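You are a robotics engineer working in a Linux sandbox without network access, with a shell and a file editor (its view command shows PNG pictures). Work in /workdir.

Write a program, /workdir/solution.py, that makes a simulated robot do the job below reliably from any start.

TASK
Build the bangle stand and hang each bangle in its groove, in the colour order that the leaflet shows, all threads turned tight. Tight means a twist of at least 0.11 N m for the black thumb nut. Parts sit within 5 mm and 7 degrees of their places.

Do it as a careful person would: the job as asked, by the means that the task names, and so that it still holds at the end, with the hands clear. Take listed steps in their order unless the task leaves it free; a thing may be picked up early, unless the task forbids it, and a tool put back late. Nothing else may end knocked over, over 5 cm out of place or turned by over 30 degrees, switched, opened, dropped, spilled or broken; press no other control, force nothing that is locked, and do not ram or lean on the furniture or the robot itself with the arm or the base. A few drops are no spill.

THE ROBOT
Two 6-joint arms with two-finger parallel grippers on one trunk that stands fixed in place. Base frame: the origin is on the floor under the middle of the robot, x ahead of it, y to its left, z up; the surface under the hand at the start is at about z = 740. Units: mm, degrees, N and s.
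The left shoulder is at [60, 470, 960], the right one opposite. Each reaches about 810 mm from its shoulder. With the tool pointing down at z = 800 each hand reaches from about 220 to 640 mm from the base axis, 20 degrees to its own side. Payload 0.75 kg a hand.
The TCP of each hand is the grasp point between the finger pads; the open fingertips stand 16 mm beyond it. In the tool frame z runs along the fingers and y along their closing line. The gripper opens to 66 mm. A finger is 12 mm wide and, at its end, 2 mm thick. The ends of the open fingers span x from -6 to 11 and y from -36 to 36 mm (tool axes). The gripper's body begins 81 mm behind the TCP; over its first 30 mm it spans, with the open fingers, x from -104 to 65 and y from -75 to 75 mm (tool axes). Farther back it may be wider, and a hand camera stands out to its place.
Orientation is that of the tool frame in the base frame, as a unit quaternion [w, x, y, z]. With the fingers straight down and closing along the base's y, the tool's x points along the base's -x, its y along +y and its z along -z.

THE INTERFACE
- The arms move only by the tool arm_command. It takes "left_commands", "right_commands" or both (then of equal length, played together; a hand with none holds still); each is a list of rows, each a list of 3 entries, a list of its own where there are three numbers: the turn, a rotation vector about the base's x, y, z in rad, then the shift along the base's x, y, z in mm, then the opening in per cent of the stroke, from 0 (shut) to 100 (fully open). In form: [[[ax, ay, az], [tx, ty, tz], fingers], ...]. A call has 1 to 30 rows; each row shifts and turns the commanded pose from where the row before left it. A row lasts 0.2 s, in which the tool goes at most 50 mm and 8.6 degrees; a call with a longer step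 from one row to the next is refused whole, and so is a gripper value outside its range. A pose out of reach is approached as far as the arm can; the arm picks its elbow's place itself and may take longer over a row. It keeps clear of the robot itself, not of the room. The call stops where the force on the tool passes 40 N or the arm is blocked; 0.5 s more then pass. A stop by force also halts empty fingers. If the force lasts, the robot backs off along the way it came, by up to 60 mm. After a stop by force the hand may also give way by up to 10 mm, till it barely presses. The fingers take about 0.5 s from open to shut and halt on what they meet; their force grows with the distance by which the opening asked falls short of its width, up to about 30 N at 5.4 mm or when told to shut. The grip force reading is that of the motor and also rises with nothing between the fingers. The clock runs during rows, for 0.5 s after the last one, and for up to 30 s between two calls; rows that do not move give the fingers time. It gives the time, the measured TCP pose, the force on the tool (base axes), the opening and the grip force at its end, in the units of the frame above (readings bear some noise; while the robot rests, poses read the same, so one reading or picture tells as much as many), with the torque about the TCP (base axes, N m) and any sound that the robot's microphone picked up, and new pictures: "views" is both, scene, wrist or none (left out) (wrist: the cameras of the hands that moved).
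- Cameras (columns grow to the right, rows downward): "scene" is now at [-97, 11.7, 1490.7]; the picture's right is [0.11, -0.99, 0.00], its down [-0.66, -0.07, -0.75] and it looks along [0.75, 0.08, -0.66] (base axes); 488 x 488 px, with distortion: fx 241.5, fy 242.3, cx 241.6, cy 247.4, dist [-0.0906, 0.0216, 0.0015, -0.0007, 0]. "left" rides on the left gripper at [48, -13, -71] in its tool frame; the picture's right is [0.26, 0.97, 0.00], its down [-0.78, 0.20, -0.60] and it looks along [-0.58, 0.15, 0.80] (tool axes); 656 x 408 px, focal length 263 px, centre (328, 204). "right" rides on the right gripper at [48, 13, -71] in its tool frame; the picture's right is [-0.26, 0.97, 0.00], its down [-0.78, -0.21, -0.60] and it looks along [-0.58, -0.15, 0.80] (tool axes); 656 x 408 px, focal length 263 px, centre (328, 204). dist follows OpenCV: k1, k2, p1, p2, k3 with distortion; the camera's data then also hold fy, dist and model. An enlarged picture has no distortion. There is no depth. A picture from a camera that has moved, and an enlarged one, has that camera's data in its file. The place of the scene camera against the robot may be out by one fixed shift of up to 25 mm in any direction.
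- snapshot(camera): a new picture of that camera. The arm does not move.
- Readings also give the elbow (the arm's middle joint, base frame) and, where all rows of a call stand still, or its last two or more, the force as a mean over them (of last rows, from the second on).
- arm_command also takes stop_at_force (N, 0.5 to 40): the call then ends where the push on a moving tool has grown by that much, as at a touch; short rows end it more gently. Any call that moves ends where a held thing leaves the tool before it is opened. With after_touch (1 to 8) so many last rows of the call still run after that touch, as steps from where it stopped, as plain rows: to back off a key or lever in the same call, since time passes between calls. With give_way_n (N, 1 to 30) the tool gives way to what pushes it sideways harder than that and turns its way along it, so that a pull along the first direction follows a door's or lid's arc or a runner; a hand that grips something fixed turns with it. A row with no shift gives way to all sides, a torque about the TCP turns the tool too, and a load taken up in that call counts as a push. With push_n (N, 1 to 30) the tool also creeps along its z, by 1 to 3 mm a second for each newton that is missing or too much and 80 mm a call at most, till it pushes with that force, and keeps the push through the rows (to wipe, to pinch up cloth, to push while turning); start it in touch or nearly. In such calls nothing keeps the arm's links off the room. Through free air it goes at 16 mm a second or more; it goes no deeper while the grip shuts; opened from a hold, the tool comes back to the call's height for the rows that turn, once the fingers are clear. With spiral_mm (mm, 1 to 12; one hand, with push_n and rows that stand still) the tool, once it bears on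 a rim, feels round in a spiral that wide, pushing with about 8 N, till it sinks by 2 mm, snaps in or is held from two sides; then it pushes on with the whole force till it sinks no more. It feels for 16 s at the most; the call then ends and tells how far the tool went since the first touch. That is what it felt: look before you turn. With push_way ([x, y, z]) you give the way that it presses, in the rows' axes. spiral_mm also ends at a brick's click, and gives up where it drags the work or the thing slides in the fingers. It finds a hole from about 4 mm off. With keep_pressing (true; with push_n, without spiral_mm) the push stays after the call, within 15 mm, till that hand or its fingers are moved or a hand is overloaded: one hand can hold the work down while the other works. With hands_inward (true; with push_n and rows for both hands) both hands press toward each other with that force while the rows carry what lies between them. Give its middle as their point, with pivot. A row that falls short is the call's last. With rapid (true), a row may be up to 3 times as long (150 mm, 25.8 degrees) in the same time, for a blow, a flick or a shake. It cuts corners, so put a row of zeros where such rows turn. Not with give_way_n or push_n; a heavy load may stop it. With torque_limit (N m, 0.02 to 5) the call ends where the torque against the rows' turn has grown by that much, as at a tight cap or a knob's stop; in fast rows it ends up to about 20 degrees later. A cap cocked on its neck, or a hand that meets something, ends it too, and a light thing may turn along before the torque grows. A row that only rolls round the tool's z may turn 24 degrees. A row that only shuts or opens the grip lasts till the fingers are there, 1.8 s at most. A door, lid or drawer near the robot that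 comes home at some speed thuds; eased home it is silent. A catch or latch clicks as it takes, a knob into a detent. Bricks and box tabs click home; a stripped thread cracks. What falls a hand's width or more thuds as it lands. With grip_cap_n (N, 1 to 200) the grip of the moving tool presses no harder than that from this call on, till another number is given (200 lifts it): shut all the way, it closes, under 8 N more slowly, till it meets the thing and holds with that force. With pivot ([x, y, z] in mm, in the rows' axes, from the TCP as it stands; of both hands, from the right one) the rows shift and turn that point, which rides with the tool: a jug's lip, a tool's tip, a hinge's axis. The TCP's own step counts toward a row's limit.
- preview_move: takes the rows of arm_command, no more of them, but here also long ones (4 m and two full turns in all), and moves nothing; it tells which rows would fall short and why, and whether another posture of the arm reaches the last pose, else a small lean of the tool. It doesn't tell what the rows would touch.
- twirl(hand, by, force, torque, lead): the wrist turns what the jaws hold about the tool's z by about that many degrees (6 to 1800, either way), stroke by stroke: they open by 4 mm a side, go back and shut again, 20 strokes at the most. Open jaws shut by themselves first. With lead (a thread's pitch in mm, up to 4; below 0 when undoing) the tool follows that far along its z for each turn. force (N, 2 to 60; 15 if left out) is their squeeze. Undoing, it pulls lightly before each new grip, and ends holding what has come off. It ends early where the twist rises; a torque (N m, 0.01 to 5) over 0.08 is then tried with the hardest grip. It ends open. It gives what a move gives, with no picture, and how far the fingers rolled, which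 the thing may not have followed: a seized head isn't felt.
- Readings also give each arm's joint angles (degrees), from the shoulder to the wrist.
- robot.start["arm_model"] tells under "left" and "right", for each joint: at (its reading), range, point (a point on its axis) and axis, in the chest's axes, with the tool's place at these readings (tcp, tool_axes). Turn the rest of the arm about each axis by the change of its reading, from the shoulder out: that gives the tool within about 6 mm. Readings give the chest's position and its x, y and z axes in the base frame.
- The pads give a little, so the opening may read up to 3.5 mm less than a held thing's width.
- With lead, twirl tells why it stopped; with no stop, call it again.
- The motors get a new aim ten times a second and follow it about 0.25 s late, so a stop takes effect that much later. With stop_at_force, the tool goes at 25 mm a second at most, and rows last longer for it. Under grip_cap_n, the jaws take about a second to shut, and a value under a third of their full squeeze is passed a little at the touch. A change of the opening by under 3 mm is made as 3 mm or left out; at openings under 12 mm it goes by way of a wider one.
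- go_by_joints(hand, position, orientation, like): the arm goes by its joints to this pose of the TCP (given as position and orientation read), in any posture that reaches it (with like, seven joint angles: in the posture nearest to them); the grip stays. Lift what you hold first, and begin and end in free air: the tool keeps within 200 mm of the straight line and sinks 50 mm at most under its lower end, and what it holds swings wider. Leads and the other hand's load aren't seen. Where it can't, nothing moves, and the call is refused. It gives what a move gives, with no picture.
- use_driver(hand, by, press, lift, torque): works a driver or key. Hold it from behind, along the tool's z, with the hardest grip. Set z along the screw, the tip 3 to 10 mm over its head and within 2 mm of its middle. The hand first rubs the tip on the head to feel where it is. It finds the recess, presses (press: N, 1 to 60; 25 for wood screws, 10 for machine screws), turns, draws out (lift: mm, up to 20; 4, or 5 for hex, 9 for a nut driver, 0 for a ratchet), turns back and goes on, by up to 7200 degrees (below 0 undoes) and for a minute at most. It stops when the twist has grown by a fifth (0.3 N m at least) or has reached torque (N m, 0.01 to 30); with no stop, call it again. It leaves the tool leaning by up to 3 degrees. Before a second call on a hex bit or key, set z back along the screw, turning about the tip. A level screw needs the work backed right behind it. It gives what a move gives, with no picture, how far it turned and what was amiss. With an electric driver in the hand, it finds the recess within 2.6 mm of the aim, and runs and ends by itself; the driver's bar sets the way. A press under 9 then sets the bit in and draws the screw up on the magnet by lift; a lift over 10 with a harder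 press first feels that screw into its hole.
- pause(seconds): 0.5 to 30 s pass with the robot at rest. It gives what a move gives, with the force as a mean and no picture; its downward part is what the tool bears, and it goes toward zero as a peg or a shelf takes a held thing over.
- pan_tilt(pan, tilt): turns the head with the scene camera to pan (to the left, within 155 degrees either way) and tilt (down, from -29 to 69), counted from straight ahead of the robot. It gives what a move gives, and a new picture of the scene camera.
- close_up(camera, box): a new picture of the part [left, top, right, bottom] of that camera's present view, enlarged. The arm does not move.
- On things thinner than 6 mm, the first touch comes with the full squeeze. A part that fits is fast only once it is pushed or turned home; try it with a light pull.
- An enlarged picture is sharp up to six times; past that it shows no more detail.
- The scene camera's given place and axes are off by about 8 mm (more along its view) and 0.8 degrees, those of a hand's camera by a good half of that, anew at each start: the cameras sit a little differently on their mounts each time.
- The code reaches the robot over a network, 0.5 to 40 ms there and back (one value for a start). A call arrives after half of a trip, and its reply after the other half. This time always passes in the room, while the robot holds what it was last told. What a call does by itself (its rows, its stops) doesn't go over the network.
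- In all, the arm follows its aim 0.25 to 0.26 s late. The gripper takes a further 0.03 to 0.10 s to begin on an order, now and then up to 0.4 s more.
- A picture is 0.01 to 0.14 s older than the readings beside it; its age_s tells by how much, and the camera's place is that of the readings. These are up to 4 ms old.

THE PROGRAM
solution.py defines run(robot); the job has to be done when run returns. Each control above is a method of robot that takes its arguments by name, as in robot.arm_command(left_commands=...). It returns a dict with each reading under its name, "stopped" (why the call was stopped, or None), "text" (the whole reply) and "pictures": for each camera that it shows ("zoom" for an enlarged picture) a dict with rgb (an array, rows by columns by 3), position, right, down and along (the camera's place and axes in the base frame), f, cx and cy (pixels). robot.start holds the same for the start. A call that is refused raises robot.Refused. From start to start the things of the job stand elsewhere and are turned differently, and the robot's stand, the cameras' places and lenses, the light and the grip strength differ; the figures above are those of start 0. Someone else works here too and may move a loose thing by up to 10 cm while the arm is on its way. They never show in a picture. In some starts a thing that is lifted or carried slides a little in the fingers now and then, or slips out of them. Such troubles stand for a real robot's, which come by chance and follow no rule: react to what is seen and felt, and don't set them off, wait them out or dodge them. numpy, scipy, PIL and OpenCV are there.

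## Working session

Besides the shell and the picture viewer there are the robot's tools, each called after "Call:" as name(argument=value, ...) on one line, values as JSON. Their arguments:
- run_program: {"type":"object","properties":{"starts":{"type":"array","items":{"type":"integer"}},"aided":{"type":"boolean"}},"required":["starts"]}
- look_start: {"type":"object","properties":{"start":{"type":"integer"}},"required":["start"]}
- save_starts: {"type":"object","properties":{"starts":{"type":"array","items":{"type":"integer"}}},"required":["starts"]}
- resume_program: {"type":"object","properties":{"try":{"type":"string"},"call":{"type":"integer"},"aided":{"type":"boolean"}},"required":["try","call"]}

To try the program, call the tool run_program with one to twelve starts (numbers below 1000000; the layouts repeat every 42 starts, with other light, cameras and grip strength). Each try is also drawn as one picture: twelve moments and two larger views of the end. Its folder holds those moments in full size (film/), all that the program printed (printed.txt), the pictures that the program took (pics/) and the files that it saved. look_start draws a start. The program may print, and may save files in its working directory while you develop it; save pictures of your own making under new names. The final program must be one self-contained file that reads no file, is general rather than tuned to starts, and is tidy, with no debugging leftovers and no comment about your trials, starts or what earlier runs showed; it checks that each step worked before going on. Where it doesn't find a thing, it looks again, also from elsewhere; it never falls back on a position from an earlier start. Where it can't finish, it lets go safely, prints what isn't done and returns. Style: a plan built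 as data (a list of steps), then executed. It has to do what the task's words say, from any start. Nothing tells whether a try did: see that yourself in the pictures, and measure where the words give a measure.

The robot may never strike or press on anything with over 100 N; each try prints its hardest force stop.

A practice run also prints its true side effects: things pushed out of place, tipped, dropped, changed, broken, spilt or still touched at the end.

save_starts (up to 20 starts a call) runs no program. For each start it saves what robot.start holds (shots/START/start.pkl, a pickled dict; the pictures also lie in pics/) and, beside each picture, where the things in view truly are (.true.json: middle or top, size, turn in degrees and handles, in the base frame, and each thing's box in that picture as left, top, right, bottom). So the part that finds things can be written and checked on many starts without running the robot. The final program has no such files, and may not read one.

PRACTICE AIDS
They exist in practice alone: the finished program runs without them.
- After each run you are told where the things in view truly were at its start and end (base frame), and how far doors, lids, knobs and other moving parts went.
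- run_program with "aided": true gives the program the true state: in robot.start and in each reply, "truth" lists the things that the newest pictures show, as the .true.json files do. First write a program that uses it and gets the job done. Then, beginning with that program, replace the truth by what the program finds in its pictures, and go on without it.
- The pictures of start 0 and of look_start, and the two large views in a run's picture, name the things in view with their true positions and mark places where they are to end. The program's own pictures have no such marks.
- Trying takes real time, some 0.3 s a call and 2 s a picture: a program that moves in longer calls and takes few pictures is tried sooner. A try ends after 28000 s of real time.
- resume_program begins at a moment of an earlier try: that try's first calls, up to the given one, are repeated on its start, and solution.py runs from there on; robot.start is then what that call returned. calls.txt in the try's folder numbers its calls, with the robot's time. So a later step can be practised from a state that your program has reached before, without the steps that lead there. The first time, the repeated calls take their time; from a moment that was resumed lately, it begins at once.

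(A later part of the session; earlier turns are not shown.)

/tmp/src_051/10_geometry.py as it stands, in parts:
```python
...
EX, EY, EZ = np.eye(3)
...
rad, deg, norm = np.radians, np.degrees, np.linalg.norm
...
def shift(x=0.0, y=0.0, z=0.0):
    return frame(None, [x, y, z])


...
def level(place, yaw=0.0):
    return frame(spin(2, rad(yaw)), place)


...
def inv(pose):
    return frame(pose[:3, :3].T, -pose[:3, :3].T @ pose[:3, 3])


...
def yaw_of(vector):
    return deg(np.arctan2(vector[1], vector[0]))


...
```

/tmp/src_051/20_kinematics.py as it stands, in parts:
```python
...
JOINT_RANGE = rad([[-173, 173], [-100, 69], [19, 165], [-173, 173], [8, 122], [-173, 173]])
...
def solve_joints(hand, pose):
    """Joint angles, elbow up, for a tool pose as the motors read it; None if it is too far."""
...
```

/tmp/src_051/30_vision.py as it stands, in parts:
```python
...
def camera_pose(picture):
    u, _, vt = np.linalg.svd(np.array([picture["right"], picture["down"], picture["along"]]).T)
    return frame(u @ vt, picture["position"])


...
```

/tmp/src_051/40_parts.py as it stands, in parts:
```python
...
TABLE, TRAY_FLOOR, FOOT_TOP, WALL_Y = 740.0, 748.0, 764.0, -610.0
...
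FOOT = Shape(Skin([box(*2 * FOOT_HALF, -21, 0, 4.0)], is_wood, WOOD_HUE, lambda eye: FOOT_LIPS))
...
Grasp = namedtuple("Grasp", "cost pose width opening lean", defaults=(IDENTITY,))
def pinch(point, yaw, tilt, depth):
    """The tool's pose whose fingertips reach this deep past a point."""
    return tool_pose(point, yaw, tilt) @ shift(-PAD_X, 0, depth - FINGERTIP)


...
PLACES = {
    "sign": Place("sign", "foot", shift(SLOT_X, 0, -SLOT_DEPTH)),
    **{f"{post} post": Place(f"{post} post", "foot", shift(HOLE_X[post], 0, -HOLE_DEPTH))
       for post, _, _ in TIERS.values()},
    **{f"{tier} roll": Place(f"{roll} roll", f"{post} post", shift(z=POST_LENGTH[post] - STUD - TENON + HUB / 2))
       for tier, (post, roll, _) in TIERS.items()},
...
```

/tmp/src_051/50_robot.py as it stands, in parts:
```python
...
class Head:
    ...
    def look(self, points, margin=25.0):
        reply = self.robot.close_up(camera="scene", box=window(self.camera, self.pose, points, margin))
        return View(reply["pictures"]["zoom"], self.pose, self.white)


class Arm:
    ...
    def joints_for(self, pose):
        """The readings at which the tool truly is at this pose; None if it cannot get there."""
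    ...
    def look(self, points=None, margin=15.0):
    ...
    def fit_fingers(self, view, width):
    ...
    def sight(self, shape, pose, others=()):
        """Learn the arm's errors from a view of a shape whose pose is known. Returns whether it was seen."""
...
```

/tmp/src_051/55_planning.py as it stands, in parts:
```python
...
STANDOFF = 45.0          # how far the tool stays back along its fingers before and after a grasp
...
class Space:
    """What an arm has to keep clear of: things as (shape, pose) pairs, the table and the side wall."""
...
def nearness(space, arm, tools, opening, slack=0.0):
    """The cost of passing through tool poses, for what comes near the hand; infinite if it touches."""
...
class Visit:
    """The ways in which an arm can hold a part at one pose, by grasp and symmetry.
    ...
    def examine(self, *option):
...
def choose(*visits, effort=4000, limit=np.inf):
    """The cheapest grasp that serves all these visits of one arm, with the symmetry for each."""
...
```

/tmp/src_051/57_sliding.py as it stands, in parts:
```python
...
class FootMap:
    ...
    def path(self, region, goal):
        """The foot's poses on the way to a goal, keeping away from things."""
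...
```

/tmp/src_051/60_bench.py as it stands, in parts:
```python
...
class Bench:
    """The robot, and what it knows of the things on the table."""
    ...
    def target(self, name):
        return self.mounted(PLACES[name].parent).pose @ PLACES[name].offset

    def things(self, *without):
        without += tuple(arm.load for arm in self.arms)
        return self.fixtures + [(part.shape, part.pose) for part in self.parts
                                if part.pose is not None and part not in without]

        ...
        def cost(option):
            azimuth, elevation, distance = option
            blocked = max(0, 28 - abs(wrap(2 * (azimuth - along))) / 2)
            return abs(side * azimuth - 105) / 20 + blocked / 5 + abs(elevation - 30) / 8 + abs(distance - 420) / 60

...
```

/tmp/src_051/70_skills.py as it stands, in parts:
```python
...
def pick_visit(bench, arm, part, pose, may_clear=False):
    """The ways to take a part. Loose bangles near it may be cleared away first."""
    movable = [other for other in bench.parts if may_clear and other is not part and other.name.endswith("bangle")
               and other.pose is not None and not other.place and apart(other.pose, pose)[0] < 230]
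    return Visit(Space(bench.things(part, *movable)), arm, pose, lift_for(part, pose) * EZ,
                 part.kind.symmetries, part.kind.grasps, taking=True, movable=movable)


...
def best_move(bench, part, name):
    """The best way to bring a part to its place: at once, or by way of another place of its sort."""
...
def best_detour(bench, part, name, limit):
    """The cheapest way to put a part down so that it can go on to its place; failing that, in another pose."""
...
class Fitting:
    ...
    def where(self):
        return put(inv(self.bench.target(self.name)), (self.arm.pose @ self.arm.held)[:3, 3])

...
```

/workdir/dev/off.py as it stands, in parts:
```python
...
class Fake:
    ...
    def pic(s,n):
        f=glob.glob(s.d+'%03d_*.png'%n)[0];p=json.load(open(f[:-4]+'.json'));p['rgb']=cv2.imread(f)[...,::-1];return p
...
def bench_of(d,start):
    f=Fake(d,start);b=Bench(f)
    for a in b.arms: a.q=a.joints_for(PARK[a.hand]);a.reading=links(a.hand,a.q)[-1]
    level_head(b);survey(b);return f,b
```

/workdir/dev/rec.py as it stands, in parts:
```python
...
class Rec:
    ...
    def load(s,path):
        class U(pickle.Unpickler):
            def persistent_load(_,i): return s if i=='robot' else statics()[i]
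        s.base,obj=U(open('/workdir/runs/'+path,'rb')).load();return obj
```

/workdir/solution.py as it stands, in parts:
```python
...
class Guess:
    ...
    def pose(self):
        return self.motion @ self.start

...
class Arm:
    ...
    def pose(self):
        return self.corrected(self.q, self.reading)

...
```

```bash
cd /workdir; cat dev/off.py; sed -n 150,420p src/70_skills.py
```

```text
"dev: looks at the pictures of a try that kept no log"
from lib import *
import pickle,json
class Fake:
    def __init__(s,d,start):
        s.d='/workdir/runs/'+d+'/pics/';s.start=pickle.load(open(f'/workdir/shots/{start}/start.pkl','rb'))
        s.nums=sorted(int(os.path.basename(f).split('_')[0]) for f in glob.glob(s.d+'*_zoom.png'));s.i=0
    def pic(s,n):
        f=glob.glob(s.d+'%03d_*.png'%n)[0];p=json.load(open(f[:-4]+'.json'));p['rgb']=cv2.imread(f)[...,::-1];return p
    def close_up(s,camera,box):
        s.i+=1;return {'pictures':{'zoom':s.pic(s.nums[s.i-1])}}
def bench_of(d,start):
    f=Fake(d,start);b=Bench(f)
    for a in b.arms: a.q=a.joints_for(PARK[a.hand]);a.reading=links(a.hand,a.q)[-1]
    level_head(b);survey(b);return f,b
        if part.pose is None:
            bench.seek(part)
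    for done in range(6):
        bench.locate_foot()
        floor = FootMap(bench)
        for arm, grasp, region, goal in floor.strokes(0.7 * done ** 2):
            tools = [bench.foot.pose @ grasp.pose @ shift(z=-back) for back in (0, STANDOFF)]
            if tightness(Space(bench.things(bench.foot)), arm, tools, grasp.opening) < np.inf:
                slide_foot(bench, arm, grasp, floor.path(region, goal))
                break
        else:
            return


# ---------------------------------------------------------------- assembly

# A move takes a part and brings it to a goal: the name of a place, or a pose on the table, from where it goes on.
Move = namedtuple("Move", "cost part choice goal")
DETOUR = 5.0     # the cost of putting a part down on its way


def lift_for(part, pose):
    """How far a part is lifted straight up. For a bangle that hangs, or lies flat, a little is enough."""
    return part.kind.lift if part.kind.gates or not part.place and abs(pose[2, 1]) < 0.5 else 8


def pick_visit(bench, arm, part, pose, may_clear=False):
    """The ways to take a part. Loose bangles near it may be cleared away first."""
    movable = [other for other in bench.parts if may_clear and other is not part and other.name.endswith("bangle")
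               and other.pose is not None and not other.place and apart(other.pose, pose)[0] < 230]
    return Visit(Space(bench.things(part, *movable)), arm, pose, lift_for(part, pose) * EZ,
                 part.kind.symmetries, part.kind.grasps, taking=True, movable=movable)


def place_visit(bench, arm, part, name, grasps):
    end, start = put(target := bench.target(name), way_in(name))
    return Visit(Space(bench.things(part)), arm, frame(target[:3, :3], end), (start - end) * (not part.hangs),
                 part.kind.symmetries, grasps, tilt=0 if part.kind.gates else 30)


def rest_visit(bench, arm, part, pose, grasps):
    return Visit(Space(bench.things(part)), arm, shift(z=1) @ pose, 30 * EZ, part.kind.symmetries, grasps)


def direct_choice(bench, part, pose, name):
    """The best way to take a part at a pose and bring it to a place without letting go."""
    return min((choose(pick_visit(bench, arm, part, pose, True), place_visit(bench, arm, part, name, part.kind.grasps))
                for arm in bench.arms), key=first)


def stepping_stones(bench, name):
    """Free places of the same sort, where a post or a roll can be taken anew by either hand."""
    return [other for other, place in PLACES.items()
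            if other != name and other.endswith(name.split()[-1]) and other.endswith(("post", "roll"))
            and bench.mounted(place.parent) and not bench.mounted(other)]


def best_move(bench, part, name):
    """The best way to bring a part to its place: at once, or by way of another place of its sort."""
    choice = direct_choice(bench, part, part.pose, name)
    moves = [Move(choice.cost, part, choice, name)]
    for stone in stepping_stones(bench, name) if choice.cost > 8 else ():
        choice = direct_choice(bench, part, part.pose, stone)
        if choice.arm:
            onward = direct_choice(bench, part, bench.target(stone) @ shift(z=part.kind.stop), name)
            moves.append(Move(choice.cost + onward.cost + 2, part, choice, stone))
    return min(moves, key=first)


def free_rests(bench, part):
    """Poses in which a part can be put down with room around it, those on its way to the stand first."""
    space, trays = Space(bench.things(part)), [pose[1, 3] for shape, pose in bench.fixtures if shape is TRAY]
    spots = [np.array([bench.edge[0, 3] + x, y, 0])
             for x in range(70, 330, 40) for y in np.arange(min(trays) - 170, max(trays) + 100, 40)]
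    spots = [spot + bench.ground(spot) * EZ for spot in spots
             if bench.ground(spot) < FOOT_TOP and spot[1] > WALL_Y + 90]
    stand, source = bench.foot.pose[:3, 3], part.pose[:3, 3]
    spots.sort(key=lambda spot: norm((spot - stand)[:2] * [2, 1]) + 0.7 * norm(spot - source))
    for spot, (rest, yaws) in product(spots, part.kind.rests):
        size = np.ptp(put(rest, part.shape.corners), axis=0)
        steady = size[2] < 5.5 * size[:2].min()
        for yaw in range(0, int(yaws[-1]) + 1, 45) if steady else ():
            pose = level(spot, yaw) @ shift(*-put(rest, part.shape.middle)[:2]) @ rest
            corners = put(pose, part.shape.corners)
            if (corners[:, 0].min() > bench.edge[0, 3] + 15 and space.gap(part.shape, shift(z=14) @ pose) > 13
                    and all(bench.ground(corner) == spot[2] for corner in corners[::5])):
                yield pose


def take(bench, part, choice):
    """Pick a part up. Returns False if others had to be cleared away first, or if it lies otherwise than it seemed."""
    arm, grasp = choice.arm, choice.grasp
    if choice.blockers:
        set_aside(bench, choice.blockers[0])
        return False
    bench.watch(bench.other(arm))
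    planned = part.pose @ choice.symmetries[0]
    part.pose, arm.opening = planned, grasp.opening
    bench.travel(arm, planned @ grasp.pose @ grasp.lean @ shift(z=-STANDOFF))
    part.pose = seen = bench.sight_part(arm, part)
    if not near(seen, planned, 14, 20):
        return False
    tool, lift = seen @ grasp.pose @ grasp.lean, lift_for(part, seen)
    try:
        reach_in(arm, tool, grasp, FULL_GRIP if grasp.lean is IDENTITY else 8)
    except Trouble:
        if not part.place:
            part.lose(seen[:3, 3])
        raise
    arm.load, arm.held, arm.grasp = part, inv(grasp.pose), grasp
    if apart(arm.line(shift(z=lift) @ tool, 10).go(free=False).pose, shift(z=lift) @ tool)[0] > 11:
        arm.line(tool, 10).go(free=False)
        let_go(arm, grasp.opening)
        raise Trouble(f"the {part.name} does not come free")
    part.place = None
    if arm.squeeze != FULL_GRIP:
        arm.grip()
    return True


def put_down(bench, arm, *poses):
    """Set the held part down: at a given pose, or wherever there is room, or else where it came from.

    If the hand is in the way everywhere, the part is let go a little higher.
    """
    part, grasp = arm.load, arm.grasp._replace(pose=inv(arm.held))
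    for pose, spare in ((pose, shift(z=height)) for height in (0, 8, 20)
                        for pose in chain(poses, free_rests(bench, part), [part.pose])):
        choice = choose(rest_visit(bench, arm, part, spare @ pose, [grasp]), effort=60)
        if choice.arm and bench.has_way(arm, shift(z=30) @ (tool := spare @ pose @ choice.symmetries[0] @ grasp.pose)):
            bench.travel(arm, shift(z=30) @ tool)
            arm.line(shift(z=6) @ tool, 8).go().settle(shift(z=6) @ tool, within=2, turn_within=2, tries=2)
            arm.push(tool, -2 * EZ, tool[:3, 3])
            part.pose = pose
            return let_go(arm, grasp.opening)
    raise Trouble(f"there is no room to put the {part.name} down")


def transfer(bench, part, picks, pose, limit):
    """The best way, if there is one under a limit of cost, to take a part and put it down at a pose."""
    rests = [rest_visit(bench, pick.arm, part, pose, part.kind.grasps) for pick in picks]
    choice = min((choose(pick, rest, effort=100, limit=limit) for pick, rest in zip(picks, rests)), key=first)
    if choice.arm and bench.has_way(choice.arm, shift(z=30) @ pose @ choice.symmetries[1] @ choice.grasp.pose):
        return choice
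    return NO_CHOICE


def set_aside(bench, part):
    """Put a bangle down near where it is, but well away from the stand and from the other parts."""
    others = [other.pose for other in bench.parts if other.pose is not None and not other.name.endswith("bangle")]

    def cost(pose):
        distance, angle = apart(likest(part.kind, pose, part.pose), part.pose)
        return distance + angle + 4 * max(0, 220 - min(apart(pose, other)[0] for other in others))

    picks = [pick_visit(bench, arm, part, part.pose) for arm in bench.arms]
    for number, pose in enumerate(sorted(free_rests(bench, part), key=cost)[:60]):
        choice = transfer(bench, part, picks, pose, 5 + number)
        if choice.arm:
            return take(bench, part, choice) and put_down(bench, choice.arm, pose)
    raise Trouble(f"the {part.name} is in the way and cannot be moved")


def best_detour(bench, part, name, limit):
    """The cheapest way to put a part down so that it can go on to its place; failing that, in another pose."""
    best, tried = Move(limit, part, NO_CHOICE, None), 0
    picks = [pick for arm in bench.arms if choose(pick := pick_visit(bench, arm, part, part.pose, True)).arm]
    goals = [place_visit(bench, arm, part, goal, part.kind.grasps)
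             for goal in [name] + stepping_stones(bench, name) for arm in bench.arms]
    for pose in free_rests(bench, part) if picks else ():
        choice = transfer(bench, part, picks, pose, best.cost - DETOUR)
        if choice.arm:
            again = {arm: pick_visit(bench, arm, part, pose) for arm in bench.arms}
            onward = min(choose(again[goal.arm], goal, effort=150).cost for goal in goals)
            changed = apart(likest(part.kind, pose, part.pose), part.pose)[1] > 40
            cost = choice.cost + DETOUR + min(onward, 50 if changed else 100)
            best = min(best, Move(cost, part, choice, pose), key=first)
            tried += best.cost < 50
        if best.cost < DETOUR + 7 + tried / 8 or tried > 60:
            break
    return best


def advance(bench, name):
    """Bring a part for a place one step on: find it, clear the way to it, or move it. Or have it in a hand."""
    finished = list(takewhile(name.__ne__, PLACES))
    parts = [part for part in bench.parts if part.name == PLACES[name].part and part.place not in finished]
    if any(part.pose is None and bench.seek(part) for part in parts):
        return
    parts = [part for part in parts if part.place == name] or [part for part in parts if part.pose is not None]
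    if not parts:
        raise Missing(f"the {PLACES[name].part} is nowhere to be seen")
    for part in parts:
        if part.kind is KINDS["sign"] and abs(part.pose[2, 0]) > 0.6:
            part.kind, part.pose = KINDS["fallen sign"], part.pose @ inv(ON_END)
    move = min((best_move(bench, part, name) for part in parts), key=first)
    for part in parts:
        if move.cost > DETOUR + 7 and not part.hangs:
            move = min(move, best_detour(bench, part, name, move.cost), key=first)
    if not move.choice.arm:
        for part in parts:
            if not part.place:
                part.lose(put(part.pose, part.shape.middle))
        raise Trouble(f"the {PLACES[name].part} cannot be taken where it lies")
    if take(bench, move.part, move.choice):
        if not isinstance(move.goal, str):
            put_down(bench, move.choice.arm, move.goal)
        elif move.goal != name:
            seat(bench, move.choice.arm, move.goal)


class Fitting:
    """A held part on its way into a place. Points are given in the place's frame, for the part's origin."""

    def __init__(self, bench, arm, name):
        self.bench, self.arm, self.name, self.kind = bench, arm, name, arm.load.kind
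        self.end, self.start = way_in(name)
        self.symmetry = inv(likest(self.kind, arm.pose @ arm.held, bench.target(name))) @ arm.pose @ arm.held

    def tool(self, point):
        return self.bench.target(self.name) @ shift(*point) @ self.symmetry @ inv(self.arm.held)

    def where(self):
        return put(inv(self.bench.target(self.name)), (self.arm.pose @ self.arm.held)[:3, 3])

    def measure(self, doubt=HELD):
        self.bench.measure_load(self.arm, self.name, doubt)

    def settle(self, point, **options):
        tip = point + EZ * self.kind.shape.corners[:, 2].min() * bool(self.kind.gates)
        return self.arm.settle(self.tool(point), put(self.bench.target(self.name), tip), **options)

    def under_way(self):
        """Whether the part is between the start of its way and the end, or on its roll."""
        way, here = self.start - self.end, self.where() - self.end
        along = here @ unit(way)
        upright = apart(self.symmetry, inv(self.bench.target(self.name)) @ self.arm.pose @ self.arm.held)[1] < 10
        return upright and -25 < along < norm(way) - 10 and norm(here - along * unit(way)) < 15

    def approach(self):
        """Bring the part to the start of its way in, and see how it sits in the hand there."""
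        self.bench.locate_foot()
        if self.under_way():
            return self.measure()
        for _ in range(3):
            grasp = self.arm.grasp._replace(pose=inv(self.arm.held))
            choice = choose(place_visit(self.bench, self.arm, self.arm.load, self.name, [grasp]))
            if not choice.arm:
                put_down(self.bench, self.arm)
                raise Trouble("the part cannot be brought to its place as it is held")
            self.symmetry = choice.symmetries[0]
            planned = self.tool(self.start)
            self.bench.travel(self.arm, planned)
            self.bench.watch(self.bench.other(self.arm))
            self.bench.locate_foot()
            try:
                self.measure(CARRIED)
            except Trouble:     # it has swung round in the fingers
                put_down(self.bench, self.arm)
                raise
            if near(self.tool(self.start), planned, 12, 7):
                return

    def enter(self, gate):
        """Line the part up just over a gate and ease it in; if it lands on the rim, try a little to the side."""
        for offset in [0 * EX] * 2 + [0.9 * heading(yaw) for yaw in (0, 180, 90, 270)]:
            self.arm.line(self.tool((gate + 4) * EZ), 6).go()
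            self.settle((gate + 3) * EZ, within=1.2, weights=(1, 1, 0.6), tries=3)
            self.measure()
            self.settle(offset + (gate + 1.5) * EZ, within=0.5, turn_within=1.0, weights=(1, 1, 0.35))
            self.settle(offset + (gate - 5) * EZ, within=0.6, turn_within=1.5, weights=(1, 1, 0.4), tries=4, free=False)
```

```bash
cd /workdir; cat src/80_plan.py; sed -n 160,300p src/55_planning.py; cat /tmp/ends.py
```

```text
# ---------------------------------------------------------------- the plan

# needs names the place that has to be filled before a step can begin. Without a vital step, nothing more can be done.
Step = namedtuple("Step", "title action arguments needs vital", defaults=((), None, False))
ATTEMPTS, ROUNDS = 6, 2


def steps_for(name):
    yield Step(f"put the {name} in its place", mount, (name,), PLACES[name].bars or PLACES[name].parent)
    if PLACES[name].part == "nut":
        yield Step(f"turn the {name} tight", tighten, (name,), name)


PLAN = [
    Step("take the hands out of the view", clear_view, vital=True),
    Step("find the foot", level_head, vital=True),
    Step("find the parts", survey, vital=True),
    *[Step(f"calibrate the {hand} arm", calibrate, (hand,), vital=True) for hand in SIDE],
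    Step("set the foot where both arms reach it", bring_foot),
    *[step for name in PLACES for step in steps_for(name)],
    *[Step(f"check the {name}", review, (name,), name) for name in PLACES if name.endswith("bangle")],
]
HANDS_AWAY = Step("take the hands away", rest_hands)


def carry_out(bench, step, refused):
    """Try a step till it has worked. Returns whether it has."""
    failures = 0
    while failures < ATTEMPTS:
        try:
            if failures or step is HANDS_AWAY:
                recover(bench)
            for arm in bench.arms if not failures else ():
                arm.failures.clear()
            step.action(bench, *step.arguments)
            return True
        except (Trouble, refused) as trouble:
            print(f"Trying to {step.title}: {trouble}")
            failures += 3 if isinstance(trouble, Missing) else 1
    return False


def work_through(bench, steps, refused):
    """Carry out steps in their order. Returns those that are not done."""
    undone, able = [], True
    for step in steps:
        if not able or step.needs and not bench.mounted(step.needs):
            undone.append(step)
        elif not carry_out(bench, step, refused):
            undone.append(step)
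            able = not step.vital and carry_out(bench, HANDS_AWAY, refused)
    return undone


def run(robot):
    bench, undone = Bench(robot), PLAN
    for _ in range(ROUNDS):
        undone = work_through(bench, undone, robot.Refused)
    undone += work_through(bench, [HANDS_AWAY], robot.Refused)
    if undone:
        print("Not done: " + "; ".join(step.title for step in undone))
    else:
        print("The stand is built and the bangles hang.")
def nearness(space, arm, tools, opening, slack=0.0):
    """The cost of passing through tool poses, for what comes near the hand; infinite if it touches."""
    cost = 0.0
    for shape, enough in ((PALM[arm.hand], 20), (fingers(opening), 7)):
        gap = enough
        for tool in tools:
            gap = min(gap, space.gap(shape, tool) - slack)
            if gap < enough / 25:
                return np.inf
        cost += 0.8 * (enough / gap - 1)
    return cost


def tightness(space, arm, tools, opening, spares=(4,)):
    """The cost of passing through tool poses, for the hand and the arm; infinite if it cannot be done.

    spares are the degrees that the joints may have to spare; less than the first costs more.
    """
    cost = nearness(space, arm, tools, opening)
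    if cost == np.inf:
        return cost
    joints = [arm.joints_for(tool) for tool in tools[:3]]
    cost += next((2.5 * (spares[0] - spare) for spare in spares if all(arm.allows(q, spare) for q in joints)), np.inf)
    if cost == np.inf or not all(space.gap(*arm.bodies(q)[2]) > 15 for q in joints):
        return np.inf
    if np.ptp(joints, axis=0).max() > rad(60):
        return np.inf
    return cost + 0.5 * (np.abs(joints)[:, [3, 5]].max() / rad(150)) ** 4


class Visit:
    """The ways in which an arm can hold a part at one pose, by grasp and symmetry.

    way is the shift that takes the part from there into free air. movable are parts that may be set aside first.
    """

    def __init__(self, space, arm, pose, way, symmetries, grasps, taking=False, tilt=0.0, movable=()):
        self.space, self.arm, self.way, self.symmetries, self.grasps = space, arm, way, symmetries, grasps
        self.movable, self.blockers = {part: Space([(part.shape, part.pose)], room=False) for part in movable}, {}
        holds = np.array([grasp.pose @ grasp.lean if taking else grasp.pose for grasp in grasps])
        self.tools = pose @ np.array(symmetries)[None] @ holds[:, None]
        self.cost = np.max([strain(arm, tools, tilt) for tools in
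                            (self.tools, shift(*way) @ self.tools, self.tools @ shift(z=-STANDOFF))], axis=0)
        self.cost += np.array([grasp.cost * taking for grasp in grasps])[:, None]
        self.examined, self.spares = np.zeros(self.cost.shape, bool), (4, 2, 0.5) if taking else (4,)

    def examine(self, *option):
        tool, opening = self.tools[option], self.grasps[option[0]].opening
        tools = [tool, shift(*self.way) @ tool, tool @ shift(z=-STANDOFF), tool @ shift(z=-STANDOFF / 2)]
        tools += [shift(*share * self.way) @ tool for share in np.linspace(0, 1, int(norm(self.way) / 25) + 2)[1:-1]]
        self.cost[option] += tightness(self.space, self.arm, tools, opening, self.spares)
        self.examined[option] = True
        if self.cost[option] < np.inf:
            costs = {part: nearness(space, self.arm, tools, opening, 3.0) for part, space in self.movable.items()}
            self.blockers[option] = [part for part, cost in costs.items() if cost > TOO_NEAR]
            self.cost[option] += SETTING_ASIDE * len(self.blockers[option])
            self.cost[option] += max([0] + [cost for cost in costs.values() if cost <= TOO_NEAR])


Choice = namedtuple("Choice", "cost arm grasp symmetries blockers")
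NO_CHOICE = Choice(np.inf, None, None, None, None)


def choose(*visits, effort=4000, limit=np.inf):
    """The cheapest grasp that serves all these visits of one arm, with the symmetry for each."""
    for count in range(effort + 1):
        surcharge = np.inf if count == effort else 0.015 * count
        costs = [visit.cost + np.where(visit.examined, 0, surcharge) for visit in visits]
        totals = sum(cost.min(1) for cost in costs)
        grasp = totals.argmin()
        if totals[grasp] >= limit:
            return NO_CHOICE
        best = [(visit, cost[grasp].argmin()) for visit, cost in zip(visits, costs)]
        unknown = [(visit, index) for visit, index in best if not visit.examined[grasp, index]]
        if not unknown:
            return Choice(totals[grasp], visits[0].arm, visits[0].grasps[grasp],
                          [visit.symmetries[index] for visit, index in best], visits[0].blockers[grasp, best[0][1]])
        unknown[0][0].examine(grasp, unknown[0][1])
import sys,glob,json,cv2,numpy as np,os
ims=[]
for d in sorted(glob.glob('/workdir/runs/%s_*'%sys.argv[1])):
    fs=sorted(glob.glob(d+'/pics/*_zoom.png'),key=lambda f:int(os.path.basename(f).split('_')[0]))[-90:]
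    H=[f for f in fs if json.load(open(f[:-4]+'.json'))['position'][2]>1300]
    W=[f for f in fs if f not in H]
    # the checks of the white and the black bangle are the fifth and sixth of ten
    k=[i for i,f in enumerate(fs) if f in H and 0<i<len(fs)-1 and fs[i-1] in W and fs[i+1] in W][-10:]
    im=cv2.imread(fs[k[5]]);cv2.putText(im,d[-3:],(5,25),0,.8,(0,0,255),2);ims.append(im)
while len(ims)%4: ims.append(ims[0]*0)
cv2.imwrite('/tmp/m.png',np.vstack([np.hstack(ims[i:i+4]) for i in range(0,len(ims),4)]))
```

```bash
cd /workdir; cmp solution.py /tmp/solution_051.py && echo same; cat > dev/t20.py <<'E'
from off import *
f,b=bench_of('051_start493',493)
for p in b.parts:
    if p.name=='nut': print(p.name, None if p.pose is None else (p.pose[:3,3].round(0), p.pose[:3,2].round(2)))
print(b.foot.pose[:3,3].round(0))
for s,p in b.fixtures: print(p[:3,3].round(0))
E
timeout 100 /tmp/py t20.py; f=$(ls runs/051_start493/pics/*_scene.png | tail -1); echo $f; ls runs/051_start493/pics/*.png | sed 's/.*pics.//' | sort -n | tail -3; sed -n 1,148p src/70_skills.py | head -0
```

```text
same
nut (array([676., -99., 750.]), array([0.  , 0.02, 1.  ]))
nut (array([471., -71., 750.]), array([0.02, 0.01, 1.  ]))
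nut (array([ 612., -233.,  757.]), array([-0.98,  0.2 , -0.  ]))
[540.  99. 764.]
[549. 400. 748.]
[549. 400. 748.]
[ 532. -206.  748.]
[ 532. -206.  748.]
[ 532. -206.  748.]
[ 775. -159.  740.]
runs/051_start493/pics/000_scene.png
1197_zoom.png
1198_zoom.png
1199_zoom.png
```

```bash
cd /workdir; grep -n "def nut_grasps" -A48 src/40_parts.py | head -90; grep -n "def strain" -A32 src/55_planning.py; grep -n "def reach_in" -A32 src/70_skills.py; grep -n '"nut"' src/40_parts.py; grep -n "JOINT_RANGE" src/*.py
```

```text
150:def strain(arm, tools, tilt=0.0):
151-    """A rough cost of tool poses: for a long reach, a slant other than the one wanted, and being like a failed one."""
152-    slant = deg(np.arccos(np.clip(-tools[..., 2, 2], -1, 1)))
153-    cost = reach_cost(arm, tools[..., :3, 3] - HAND * tools[..., :3, 2]) + ((slant - tilt) / 40) ** 2
154-    for pose in arm.failures:
155-        close = norm(tools[..., :3, 3] - pose[:3, 3], axis=-1) < 70
156-        cost += 1.5 * close * np.exp(3 * ((tools[..., :3, :3] * pose[:3, :3]).sum((-2, -1)) - 3))
157-    return cost
158-
159-
160-def nearness(space, arm, tools, opening, slack=0.0):
161-    """The cost of passing through tool poses, for what comes near the hand; infinite if it touches."""
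162-    cost = 0.0
163-    for shape, enough in ((PALM[arm.hand], 20), (fingers(opening), 7)):
164-        gap = enough
165-        for tool in tools:
166-            gap = min(gap, space.gap(shape, tool) - slack)
167-            if gap < enough / 25:
168-                return np.inf
169-        cost += 0.8 * (enough / gap - 1)
170-    return cost
171-
172-
173-def tightness(space, arm, tools, opening, spares=(4,)):
174-    """The cost of passing through tool poses, for the hand and the arm; infinite if it cannot be done.
175-
176-    spares are the degrees that the joints may have to spare; less than the first costs more.
177-    """
178-    cost = nearness(space, arm, tools, opening)
179-    if cost == np.inf:
180-        return cost
181-    joints = [arm.joints_for(tool) for tool in tools[:3]]
182-    cost += next((2.5 * (spares[0] - spare) for spare in spares if all(arm.allows(q, spare) for q in joints)), np.inf)
100:def reach_in(arm, tool, grasp, force=FULL_GRIP):
101-    """Close in on a grasp from the standoff, and shut the jaws on it."""
102-    for back, step in ((13, 15), (0, 5)):
103-        pose = tool @ shift(z=-back)
104-        arm.line(pose, step).go().settle(pose, within=1.3, turn_within=1.5, tries=3)
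105-        if apart(arm.pose, pose)[0] > 7:
106-            let_go(arm, grasp.opening)
107-            raise Trouble(f"something is in the way of the {arm.hand} hand")
108-    width = arm.grip(force)
109-    if not -min(2.5, 0.7 * grasp.width) < width - grasp.width < (3 if grasp.lean is IDENTITY else 7):
110-        let_go(arm, grasp.opening)
111-        raise Trouble(f"the {arm.hand} hand closed to {width:.0f} mm instead of {grasp.width:.0f}")
112-
113-
114-def let_go(arm, opening, back=STANDOFF):
115-    """Take all strain off, open the jaws and draw back."""
116-    arm.load = None
117-    arm.relax().jaws(opening).go(free=False)
118-    poses = [arm.pose @ shift(z=-share * back) for share in (1, 0.7, 0.4)]
119-    arm.line(next((pose for pose in poses if arm.allows(arm.joints_for(pose))), arm.pose), 10).go()
120-
121-
122-def slide_foot(bench, arm, grasp, path):
123-    """Pull the foot along a path. It trails the soft arm, so each pull is reckoned from where it has got to."""
124-    bench.park(bench.other(arm))
125-    arm.opening = grasp.opening
126-    bench.travel(arm, bench.foot.pose @ grasp.pose @ shift(z=-STANDOFF))
127-    planned = bench.foot.pose
128-    bench.locate_foot()
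129-    guess = Guess(FOOT, bench.foot.pose, spread(1, 3)).fit([arm.look()], bench.things(bench.foot))
130-    if guess.share < 0.4 or apart(planned, guess.pose)[0] > 8:
131-        raise Trouble("the foot is no longer where it was")
132-    reach_in(arm, guess.pose @ grasp.pose, grasp)
217:KINDS = {"foot": foot_kind(), "sign": sign_kind(), "fallen sign": fallen_sign_kind(), "nut": nut_kind(),
237:    **{f"{tier} nut": Place("nut", f"{tier} roll", shift(z=TENON + STUD - HUB / 2 - 1)) for tier in reversed(TIERS)},
src/20_kinematics.py:8:JOINT_RANGE = rad([[-173, 173], [-100, 69], [19, 165], [-173, 173], [8, 122], [-173, 173]])
src/50_robot.py:104:        if q is None or (q < JOINT_RANGE[:, 0] + rad(spare)).any() or (q > JOINT_RANGE[:, 1] - rad(spare)).any():
```

```bash
cd /workdir; cat > dev/t21.py <<'E'
from off import *
f,b=bench_of('051_start493',493)
p=[p for p in b.parts if p.name=='nut' and p.pose[0,3]>650][0]
b.foot.pose=level(np.r_[455,74,FOOT_TOP],-36+90)
pickle.dump((p.pose,),open('/tmp/nut493.pk','wb'))
for arm in b.arms:
    v=pick_visit(b,arm,p,p.pose,True)
    print(arm.hand,np.isfinite(v.cost).sum(),v.cost.size,choose(v).cost)
    for g,s in zip(*np.where(np.isfinite(v.cost))):
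        if not v.examined[g,s]: v.examine(g,s)
    print(np.isfinite(v.cost).sum())
arm=b.arms[1]
v=pick_visit(b,arm,p,p.pose,True)
rows=[]
for g in range(len(v.grasps)):
  for s in range(len(v.symmetries)):
    t=v.tools[g,s]
    tools=[t,shift(*v.way)@t,t@shift(z=-STANDOFF)]
    qs=[arm.joints_for(x) for x in tools]
    n=nearness(v.space,arm,tools,v.grasps[g].opening)
    if any(q is None for q in qs): continue
    sp=min(np.degrees(np.minimum(q-JOINT_RANGE[:,0],JOINT_RANGE[:,1]-q)).min() for q in qs)
    rows.append((round(sp,1),round(np.degrees(np.arccos(-t[2,2]))),n,v.cost[g,s],np.degrees(qs[0]).round(0)))
rows.sort(key=lambda r:-r[0] if np.isfinite(r[0]) else 999)
for r in rows[:12]: print(r)
E
timeout 100 /tmp/py t21.py
```

```text
left 0 11880 inf
0
right 1197 11880 18.10549067711468
20
(np.float64(4.6), 54, inf, np.float64(6.122750572677813), array([  35.,   64.,   58.,  -70.,   13., -102.]))
(np.float64(4.5), 54, inf, np.float64(6.128171304012936), array([ 27.,  65.,  57.,  67.,  14., 102.]))
(np.float64(4.5), 64, inf, np.float64(6.592014961585557), array([  34.,   65.,   64., -142.,   15.,  146.]))
(np.float64(4.4), 59, inf, np.float64(6.2969475508459585), array([  35.,   65.,   61., -106.,   14.,  -67.]))
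(np.float64(4.4), 64, inf, np.float64(6.573850131692042), array([  28.,   65.,   63.,  138.,   15., -145.]))
(np.float64(4.3), 59, inf, np.float64(6.286941437782623), array([ 27.,  65.,  60., 101.,  14.,  69.]))
(np.float64(4.2), 54, inf, np.float64(3.6363925606497505), array([  35.,   65.,   57.,  -71.,   13., -101.]))
(np.float64(4.1), 54, inf, np.float64(3.6426277884540443), array([ 27.,  65.,  57.,  68.,  14., 102.]))
(np.float64(4.1), 49, np.float64(2.273254650949673), np.float64(6.2052466252644916), array([ 29.,  65.,  53.,  29.,  16., -36.]))
(np.float64(4.1), 64, inf, np.float64(4.096026315050333), array([  34.,   65.,   64., -143.,   15.,  147.]))
(np.float64(4.0), 59, inf, np.float64(3.8068598387654258), array([  35.,   65.,   61., -106.,   14.,  -66.]))
(np.float64(4.0), 49, inf, np.float64(6.165422313769885), array([  35.,   65.,   53.,  -42.,   18., -131.]))
```

```bash
cd /workdir; grep -n "def nut_kind" -A30 src/40_parts.py; grep -n "^def grasps_\|^def pinch\|^def make_grasp\|^Grasp\|^def grasp" -A14 src/40_parts.py | head -50; sed -n 92,112p src/50_robot.py; cat dev/t10.py | head -40
```

```text
152:def nut_kind():
153-    """The frame is the middle of the knurled head, z away from the collar."""
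154-    out = Tube(3.1, 0, 1).spokes(1.2)
155-    mouths = [edge_rows(3.1 * out + z * EZ, np.cross(EZ, out), -out, LIP) for z in (5, -9)]
156-    shape = Shape(Skin([Tube(10.8, -5, 5, step=1.5), Tube(7.5, -9, -5, step=1.5)], is_black, DARK_HUE,
157-                       lambda eye: mouths[int(eye[2] < 0)][:len(out) * (abs(unit(eye)[2]) > 0.4)], rim=is_glossy_black))
158-    holds = (0, 0, 33), (1.5, 2, 28), (4, 5, 28), (1.5, -2, 28), (4, -5, 28)
159-    grasps = [Grasp(cost, pinch([0, 0, height], 0, tilt, 4), 20.4, opening) for tilt in range(-175, 181, 5)
160-              for cost, height, opening in holds if height * np.cos(rad(tilt)) > -0.4 * abs(height) - 0.1]
161-    faces = [shift(z=-2) @ turned(x=x) @ pinch([0, 0, 0], 0, 0, 3) for x in (-90, 90)]
162-    grasps += [Grasp(4 + back / 2, pose @ shift(z=-back), 13.2, 25) for pose in faces for back in (0, 5)]
163-    grasps += [Grasp(6, pose, 13.2, 28, turn_about(PAD_X * EX, rad(lean) * EZ)) for pose in faces for lean in (-14, 14)]
164-    return Kind(shape, grasps, [turned(z=yaw) for yaw in range(0, 360, 8)],
165-                [rest(9, 1, 1), rest(10.8, 360, 15, x=90), rest(5, 1, 1, x=180)], 45, [STUD - 3], THREAD,
166-                [shift(z=-2) @ turned(x=180) @ shift(z=2)], EZ, [rest(12, 360, 45, x=25), rest(9, 360, 45, x=155)])
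167-
168-
169-def sign_kind():
170-    """The frame is the middle of the lower edge. Both faces bear the same print, with a heading along the top."""
171-    grasps = [Grasp((lean / 8) ** 2, pinch([0, 0, 39], yaw, tilt, 5), 3.0, 22,
172-                    turn_about([0, 0, FINGERTIP - 5], rad(lean) * EX) if lean else IDENTITY)
173-              for yaw in (-90, 90) for tilt in range(-45, 46, 15) for lean in range(-24, 25, 4)]
174-    grasps += [Grasp(3, pinch([0, side * yaw / 4, 36], yaw, -side * tilt, 5), 3.0, 22)
175-               for yaw in (-90, 90) for side in (-1, 1) for tilt in range(20, 86, 5)]
176-    return Kind(Shape(Skin([box(4, 66, 0, 44, 2.0)], is_cream, stroke=2.5)), grasps, [IDENTITY],
177-                [rest(0, 180, 6), rest(2, 180, 6, y=90)], 30, [SLOT_DEPTH])
178-
179-
180-def fallen_sign_kind():
181-    """A sign that lies flat can only be taken across its edges, and stood on end. The frame is that end's middle."""
182-    grasps = [Grasp(0, pinch([side * (1.4 - 5 * np.cos(rad(tilt))), 0, 50], 0, side * tilt, 0), 43.2, 57)
106:Grasp = namedtuple("Grasp", "cost pose width opening lean", defaults=(IDENTITY,))
107-
108-
109:def pinch(point, yaw, tilt, depth):
110-    """The tool's pose whose fingertips reach this deep past a point."""
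111-    return tool_pose(point, yaw, tilt) @ shift(-PAD_X, 0, depth - FINGERTIP)
112-
113-
114-def rest(height, period, step, **turns):
115-    return shift(z=height) @ turned(**turns), np.arange(0, period, step)
116-
117-
118-def post_kind(length):
119-    """The frame is the middle of the lower end. Above the shoulder come the tenon and the stud.
120-
121-    Grasps from which the hand's camera sees it end on cost more.
122-    """
123-    shoulder = length - STUD - TENON
    def joints_for(self, pose):
        """The readings at which the tool truly is at this pose; None if it cannot get there."""
        reading = frame(pose[:3, :3], pose[:3, 3] - self.error[6:9] - 25 * unit(pose[:3, 3] - self.shoulder))
        for _ in range(4):
            q = solve_joints(self.hand, reading)
            if q is None:
                return None
            reading = reading @ inv(self.links_at(q)[-1]) @ pose
        return solve_joints(self.hand, reading)

    def allows(self, q, spare=0.0):
        """Whether joint angles are within their range by some degrees, and keep the hand off the robot's deck."""
        if q is None or (q < JOINT_RANGE[:, 0] + rad(spare)).any() or (q > JOINT_RANGE[:, 1] - rad(spare)).any():
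            return False
        return (put(links(self.hand, q)[-1], HAND_POINTS[self.hand])[:, ::2] - DECK).max(1).min() > 3 * spare

    def deck_edge(self):
        """The true x of the deck's edge, between the arms."""
        q = solve_joints(self.hand, tool_pose([240, 0, 860]))
        return DECK[0] + (self.links_at(q)[-1] - links(self.hand, q)[-1])[0, 3]

from off import *
from rec import Rec
r=Rec.__new__(Rec);b=r.load('off/mark_451.pkl');f=Fake('048_start451',451);b0=Bench(f);a=b0.arms[1]
parts,hp=pickle.load(open('/tmp/h451.pkl','rb'));foot=parts[0][1]
told=inv(a.reading)@camera_pose(a.camera)
class One:
    def close_up(s,camera,box): return {'pictures':{'zoom':s.p}}
    def snapshot(s,camera): return {'pictures':{camera:s.p}}
a.robot=One();k=0
for fn in sorted(glob.glob(f.d+'0*.png')):
    n=int(os.path.basename(fn)[:3])
    if n<26 or n>95: continue
    p=f.pic(n)
    if p['position'][2]>1300 or 'left' in fn: continue
    T=camera_pose(p)@inv(told);q=solve_joints('right',T)
    if n<60 : continue
    if q is None: print(n,'none');continue
    a.reading,a.q,a.robot.p=T,q,p;k+=1
    if k<=2: a.width=(66,26)[k-1];a.fit_fingers(a.look([[0,0,0]]),a.width);a.width=66;print(n,os.path.basename(fn),'fingers',len(a.sights))
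    else: print(n,os.path.basename(fn),np.round(p['position']),a.sight(FOOT,foot))
    if k==9: break
print(deg(a.error[:6]),a.error[6:9],a.error[11:14]);pickle.dump(a.error,open('/tmp/e451.pkl','wb'))
```

```bash
cd /workdir; cat > dev/t22.py <<'E'
from off import *
f,b=bench_of('051_start493',493)
p=[p for p in b.parts if p.name=='nut' and p.pose[0,3]>650][0]
arm=b.arms[1];P=p.pose.copy()
print([(round(j['range'][0]),round(j['range'][1])) for j in f.start['arm_model']['right']['joints']] if 'joints' in f.start['arm_model']['right'] else f.start['arm_model']['right'])
for d in (0,5,10,15,20,30):
    p.pose=shift(0.86*d,0.51*d,0)@P
    v=pick_visit(b,arm,p,p.pose,True);c=choose(v)
    print(d,c.cost, c.arm and (round(np.degrees(np.arccos(-(p.pose@c.symmetries[0]@c.grasp.pose@c.grasp.lean)[2,2]))),c.grasp.width,c.grasp.cost))
E
timeout 100 /tmp/py t22.py | cut -c1-600
```

```text
{'at': [39.26, 1.9, 0.0, 94.02, -0.07, 85.09, 39.06], 'range': [[-175.0, 175.0], [-104.0, 70.0], [0.0, 0.0], [2.0, 178.0], [-175.0, 175.0], [-105.0, 126.0], [-175.0, 175.0]], 'point': [[60.0, -470.0, -48.1], [60.0, -470.0, 0.0], [60.0, -470.0, 0.0], [113.8, -426.0, 297.9], [267.8, -300.2, 277.2], [344.9, -237.2, 266.9], [343.5, -238.5, 162.2]], 'axis': [[0.0, 0.0, 1.0], [-0.6328, 0.7743, 0.0], [0.0, 0.0, 0.0], [-0.6328, 0.7743, 0.0], [0.7702, 0.6294, -0.1031], [-0.6329, 0.7742, -0.0013], [-0.0129, -0.0122, -0.9998]], 'slides': [False, False, False, False, False, False, False], 'tcp': [342.4, -
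0 18.10549067711468 (44, 20.4, 1.5)
5 22.27320259970626 (44, 20.4, 4)
10 24.9213843139166 (49, 20.4, 4)
15 29.864090844416513 (49, 20.4, 4)
20 inf None
30 inf None
```

```bash
cd /workdir; cat > dev/t23.py <<'E'
from off import *
import lib,sys
f,b=bench_of('051_start493',493)
a=b.arms[1];foot=b.foot.pose
b0=Bench(f);a0=b0.arms[1];told=inv(a0.reading)@camera_pose(a0.camera)
class One:
    def close_up(s,camera,box): return {'pictures':{'zoom':s.p}}
    def snapshot(s,camera): return {'pictures':{camera:s.p}}
a=a0;a.robot=One();k=0
for fn in sorted(glob.glob(f.d+'0*.png')):
    n=int(os.path.basename(fn)[:3])
    if n<20: continue
    p=f.pic(n)
    if p['position'][2]>1300: continue
    print(n,os.path.basename(fn)[4:-4],np.round(p['position']),end=' | ')
E
timeout 100 /tmp/py t23.py | cut -c1-2500; grep -n "def calibrate" -A28 src/70_skills.py; grep -n "def reach_cost" -A14 src/55_planning.py
```

```text
30 zoom [ 452.  172. 1083.] | 32 zoom [ 453.  171. 1083.] | 35 left [ 452.  172. 1084.] | 39 left [ 555.  244. 1012.] | 43 zoom [ 435.  150. 1012.] | 46 left [400. 191. 930.] | 50 zoom [ 465.  150. 1045.] | 53 zoom [ 339.  -16. 1037.] | 57 zoom [452. 139. 981.] | 62 zoom [ 377.  -98. 1083.] | 64 zoom [ 377.  -98. 1083.] | 67 right [ 377.  -98. 1083.] | 71 right [ 334.   18. 1014.] | 74 zoom [428. -79. 929.] | 78 zoom [ 554. -244. 1036.] | 81 zoom [ 235.  -81. 1024.] | 85 zoom [ 500. -212.  977.] | 88 zoom [403.  23. 922.] | 95 left [449. 163. 874.] | 
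86:def calibrate(bench, hand):
87-    """Learn where an arm and its camera truly are, from views of its fingers and of the foot."""
88-    arm = next(arm for arm in bench.arms if arm.hand == hand)
89-    for number, pose in enumerate(islice(calibration_poses(bench, arm), 7)):
90-        bench.travel(arm, pose, 40.0)
91-        if number == 0:
92-            arm.sight_fingers()
93-        bench.locate_foot()
94-        arm.sight(FOOT, bench.foot.pose, bench.things(bench.foot))
95-    bench.park(arm)
96-    if sum(q is not None for q, *_ in arm.sights) < 4:
97-        raise Trouble(f"the {hand} camera does not see the foot")
98-
99-
100-def reach_in(arm, tool, grasp, force=FULL_GRIP):
101-    """Close in on a grasp from the standoff, and shut the jaws on it."""
102-    for back, step in ((13, 15), (0, 5)):
103-        pose = tool @ shift(z=-back)
104-        arm.line(pose, step).go().settle(pose, within=1.3, turn_within=1.5, tries=3)
105-        if apart(arm.pose, pose)[0] > 7:
106-            let_go(arm, grasp.opening)
107-            raise Trouble(f"something is in the way of the {arm.hand} hand")
108-    width = arm.grip(force)
109-    if not -min(2.5, 0.7 * grasp.width) < width - grasp.width < (3 if grasp.lean is IDENTITY else 7):
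110-        let_go(arm, grasp.opening)
111-        raise Trouble(f"the {arm.hand} hand closed to {width:.0f} mm instead of {grasp.width:.0f}")
112-
113-
114-def let_go(arm, opening, back=STANDOFF):
145:def reach_cost(arm, wrists):
146-    reach = norm(wrists - arm.shoulder, axis=-1)
147-    return np.where(reach < LONGEST_REACH, (np.maximum(reach - 540, 0) / 32) ** 2, np.inf)
148-
149-
150-def strain(arm, tools, tilt=0.0):
151-    """A rough cost of tool poses: for a long reach, a slant other than the one wanted, and being like a failed one."""
152-    slant = deg(np.arccos(np.clip(-tools[..., 2, 2], -1, 1)))
153-    cost = reach_cost(arm, tools[..., :3, 3] - HAND * tools[..., :3, 2]) + ((slant - tilt) / 40) ** 2
154-    for pose in arm.failures:
155-        close = norm(tools[..., :3, 3] - pose[:3, 3], axis=-1) < 70
156-        cost += 1.5 * close * np.exp(3 * ((tools[..., :3, :3] * pose[:3, :3]).sum((-2, -1)) - 3))
157-    return cost
158-
159-
```

```bash
cd /workdir; cat > dev/t23.py <<'E'
from off import *
import lib,sys
f,b=bench_of('051_start493',493)
foot=b.foot.pose
b0=Bench(f);a=b0.arms[1];told=inv(a.reading)@camera_pose(a.camera)
class One:
    def close_up(s,camera,box): return {'pictures':{'zoom':s.p}}
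    def snapshot(s,camera): return {'pictures':{camera:s.p}}
a.robot=One();k=0
for n in (62,64,67,71,74,78,81,85,88):
    p=f.pic(n);T=camera_pose(p)@inv(told);q=solve_joints('right',T)
    a.reading,a.q,a.robot.p=T,q,p;k+=1
    if k<=2: a.width=(66,26)[k-1];a.fit_fingers(a.look([[0,0,0]]),a.width);a.width=66
    else: a.sight(FOOT,foot)
print(deg(a.error[:6]).round(1),a.error[6:9].round(1));pickle.dump(a.error,open('/tmp/e493.pkl','wb'))
p=[p for p in b.parts if p.name=='nut' and p.pose[0,3]>650][0];P=p.pose.copy();arm=b.arms[1]
G=arm.joints_for.__func__.__globals__
print(G['LONGEST_REACH'])
base=list(p.kind.grasps)
extra=[Grasp(8+h/2-dp,pinch([0,0,h],0,t,dp),20.4,28) for t in range(-70,71,3) for h in (2,5) for dp in (2,0.5) if abs(t)>25]
for e in ('451','493'):
  arm.error=pickle.load(open(f'/tmp/e{e}.pkl','rb'))
  for label,gs,top in (('base',base,69),('j2',base,69.8),('both',base+extra,69.8)):
    G['JOINT_RANGE'][1,1]=rad(top);out=[]
    for d in (-10,-5,0,5,10):
      p.pose=shift(0.86*d,0.51*d,0)@P
      v=Visit(Space(b.things(p)),arm,p.pose,45*EZ,p.kind.symmetries,gs,taking=True);out.append(round(float(choose(v).cost),1))
    print(e,label,out,flush=True)
E
timeout 110 /tmp/py t23.py | cut -c1-2500
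```

```text
[-0.6  0.1 -0.5  2.8 -2.2  2.6] [-15.9  20.4   3.2]
602.0
451 base [inf, inf, inf, inf, inf]
451 j2 [inf, inf, inf, inf, inf]
451 both [inf, inf, inf, inf, inf]
493 base [26.8, 18.9, 21.3, 22.5, inf]
493 j2 [26.8, 18.9, 17.6, 19.1, inf]
493 both [26.8, 18.9, 17.6, 19.1, 26.0]
```

```bash
cd /workdir; cat > dev/t24.py <<'E'
from off import *
import time
f,b=bench_of('051_start493',493)
p=[p for p in b.parts if p.name=='nut' and p.pose[0,3]>650][0];P=p.pose.copy();arm=b.arms[1]
arm.error=pickle.load(open('/tmp/e493.pkl','rb'))
y0=yaw_of(b.foot.pose[:3,0]);print('foot yaw',y0)
b.foot.pose=level(np.r_[447,100,FOOT_TOP],y0+59)
for name,pl in PLACES.items():
    if name=='low nut': break
    q=[q for q in b.parts if q.name==pl.part and not q.place and q is not p][0]
    q.pose,q.place=b.target(name),name
print([q.place for q in b.parts if q.place])
for d in (0,5):
  p.pose=shift(0.86*d,0.51*d,0)@P
  t=time.time();m=best_move(b,p,'low nut');print(d,'move',m.cost,time.time()-t,flush=True)
  t=time.time();m=best_detour(b,p,'low nut',m.cost);print('detour',m.cost,time.time()-t,flush=True)
E
timeout 80 /tmp/py t24.py | cut -c1-500; awk '{print}' runs/051_start493/calls.txt | awk 'NR>560 && NR<800' | cut -c1-60 | awk '{k=$0; print k}' | awk 'NR%6==0' | paste -sd'|' | cut -c1-2200
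```

```text
foot yaw -4.929954720806871
['foot', 'sign', 'short post', 'middling post', 'tall post', 'low roll', 'middle roll', 'top roll', 'top nut', 'middle nut']
0 move 21.766001224866876 0.4566373825073242
detour 21.766001224866876 3.552910327911377
5 move 26.368471366634772 0.4445619583129883
detour 26.368471366634772 3.568185329437256
566 680.3 s arm_command|572 692.6 s close_up|578 700.8 s arm_command|584 712.5 s arm_command|590 723.6 s arm_command|596 732.4 s arm_command|602 740.1 s arm_command|608 743.0 s arm_command|614 772.1 s close_up|620 788.2 s arm_command|626 797.6 s arm_command|632 805.8 s close_up|638 818.1 s close_up|644 837.0 s arm_command|650 842.6 s close_up|656 848.1 s arm_command|662 851.3 s close_up|668 857.3 s arm_command|674 859.9 s close_up|680 866.2 s arm_command|686 873.4 s close_up|692 885.8 s arm_command|698 902.2 s arm_command|704 908.1 s arm_command|710 923.9 s arm_command|716 938.7 s close_up|722 942.1 s arm_command|728 955.9 s arm_command|734 963.4 s arm_command|740 969.6 s close_up|746 984.4 s arm_command|752 990.8 s arm_command|758 999.6 s arm_command|764 1021.2 s arm_command|770 1025.7 s close_up|776 1035.0 s close_up|782 1039.5 s close_up|788 1050.5 s arm_command|794 1055.2 s close_up
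```

```bash
cd /workdir; cmp solution.py /tmp/solution_051.py && echo same; for d in runs/051_*; do echo "$d $(stat -c %y $d/solution.py | cut -c12-19) $(stat -c %y $d/pics/000_scene.png | cut -c12-19) $(stat -c %y $d/film.png | cut -c12-19)"; done
```

```text
same
runs/051_start463 15:38:19 00:00:00 00:00:00
runs/051_start468 15:36:37 00:00:00 00:00:00
runs/051_start470 15:36:23 00:00:00 00:00:00
runs/051_start474 15:36:28 00:00:00 00:00:00
runs/051_start476 15:35:08 00:00:00 00:00:00
runs/051_start477 15:38:16 00:00:00 00:00:00
runs/051_start484 15:36:27 00:00:00 00:00:00
runs/051_start489 15:35:12 00:00:00 00:00:00
runs/051_start493 15:35:12 00:00:00 00:00:00
runs/051_start495 15:38:17 00:00:00 00:00:00
runs/051_start498 15:38:08 00:00:00 00:00:00
runs/051_start502 15:35:11 00:00:00 00:00:00
```

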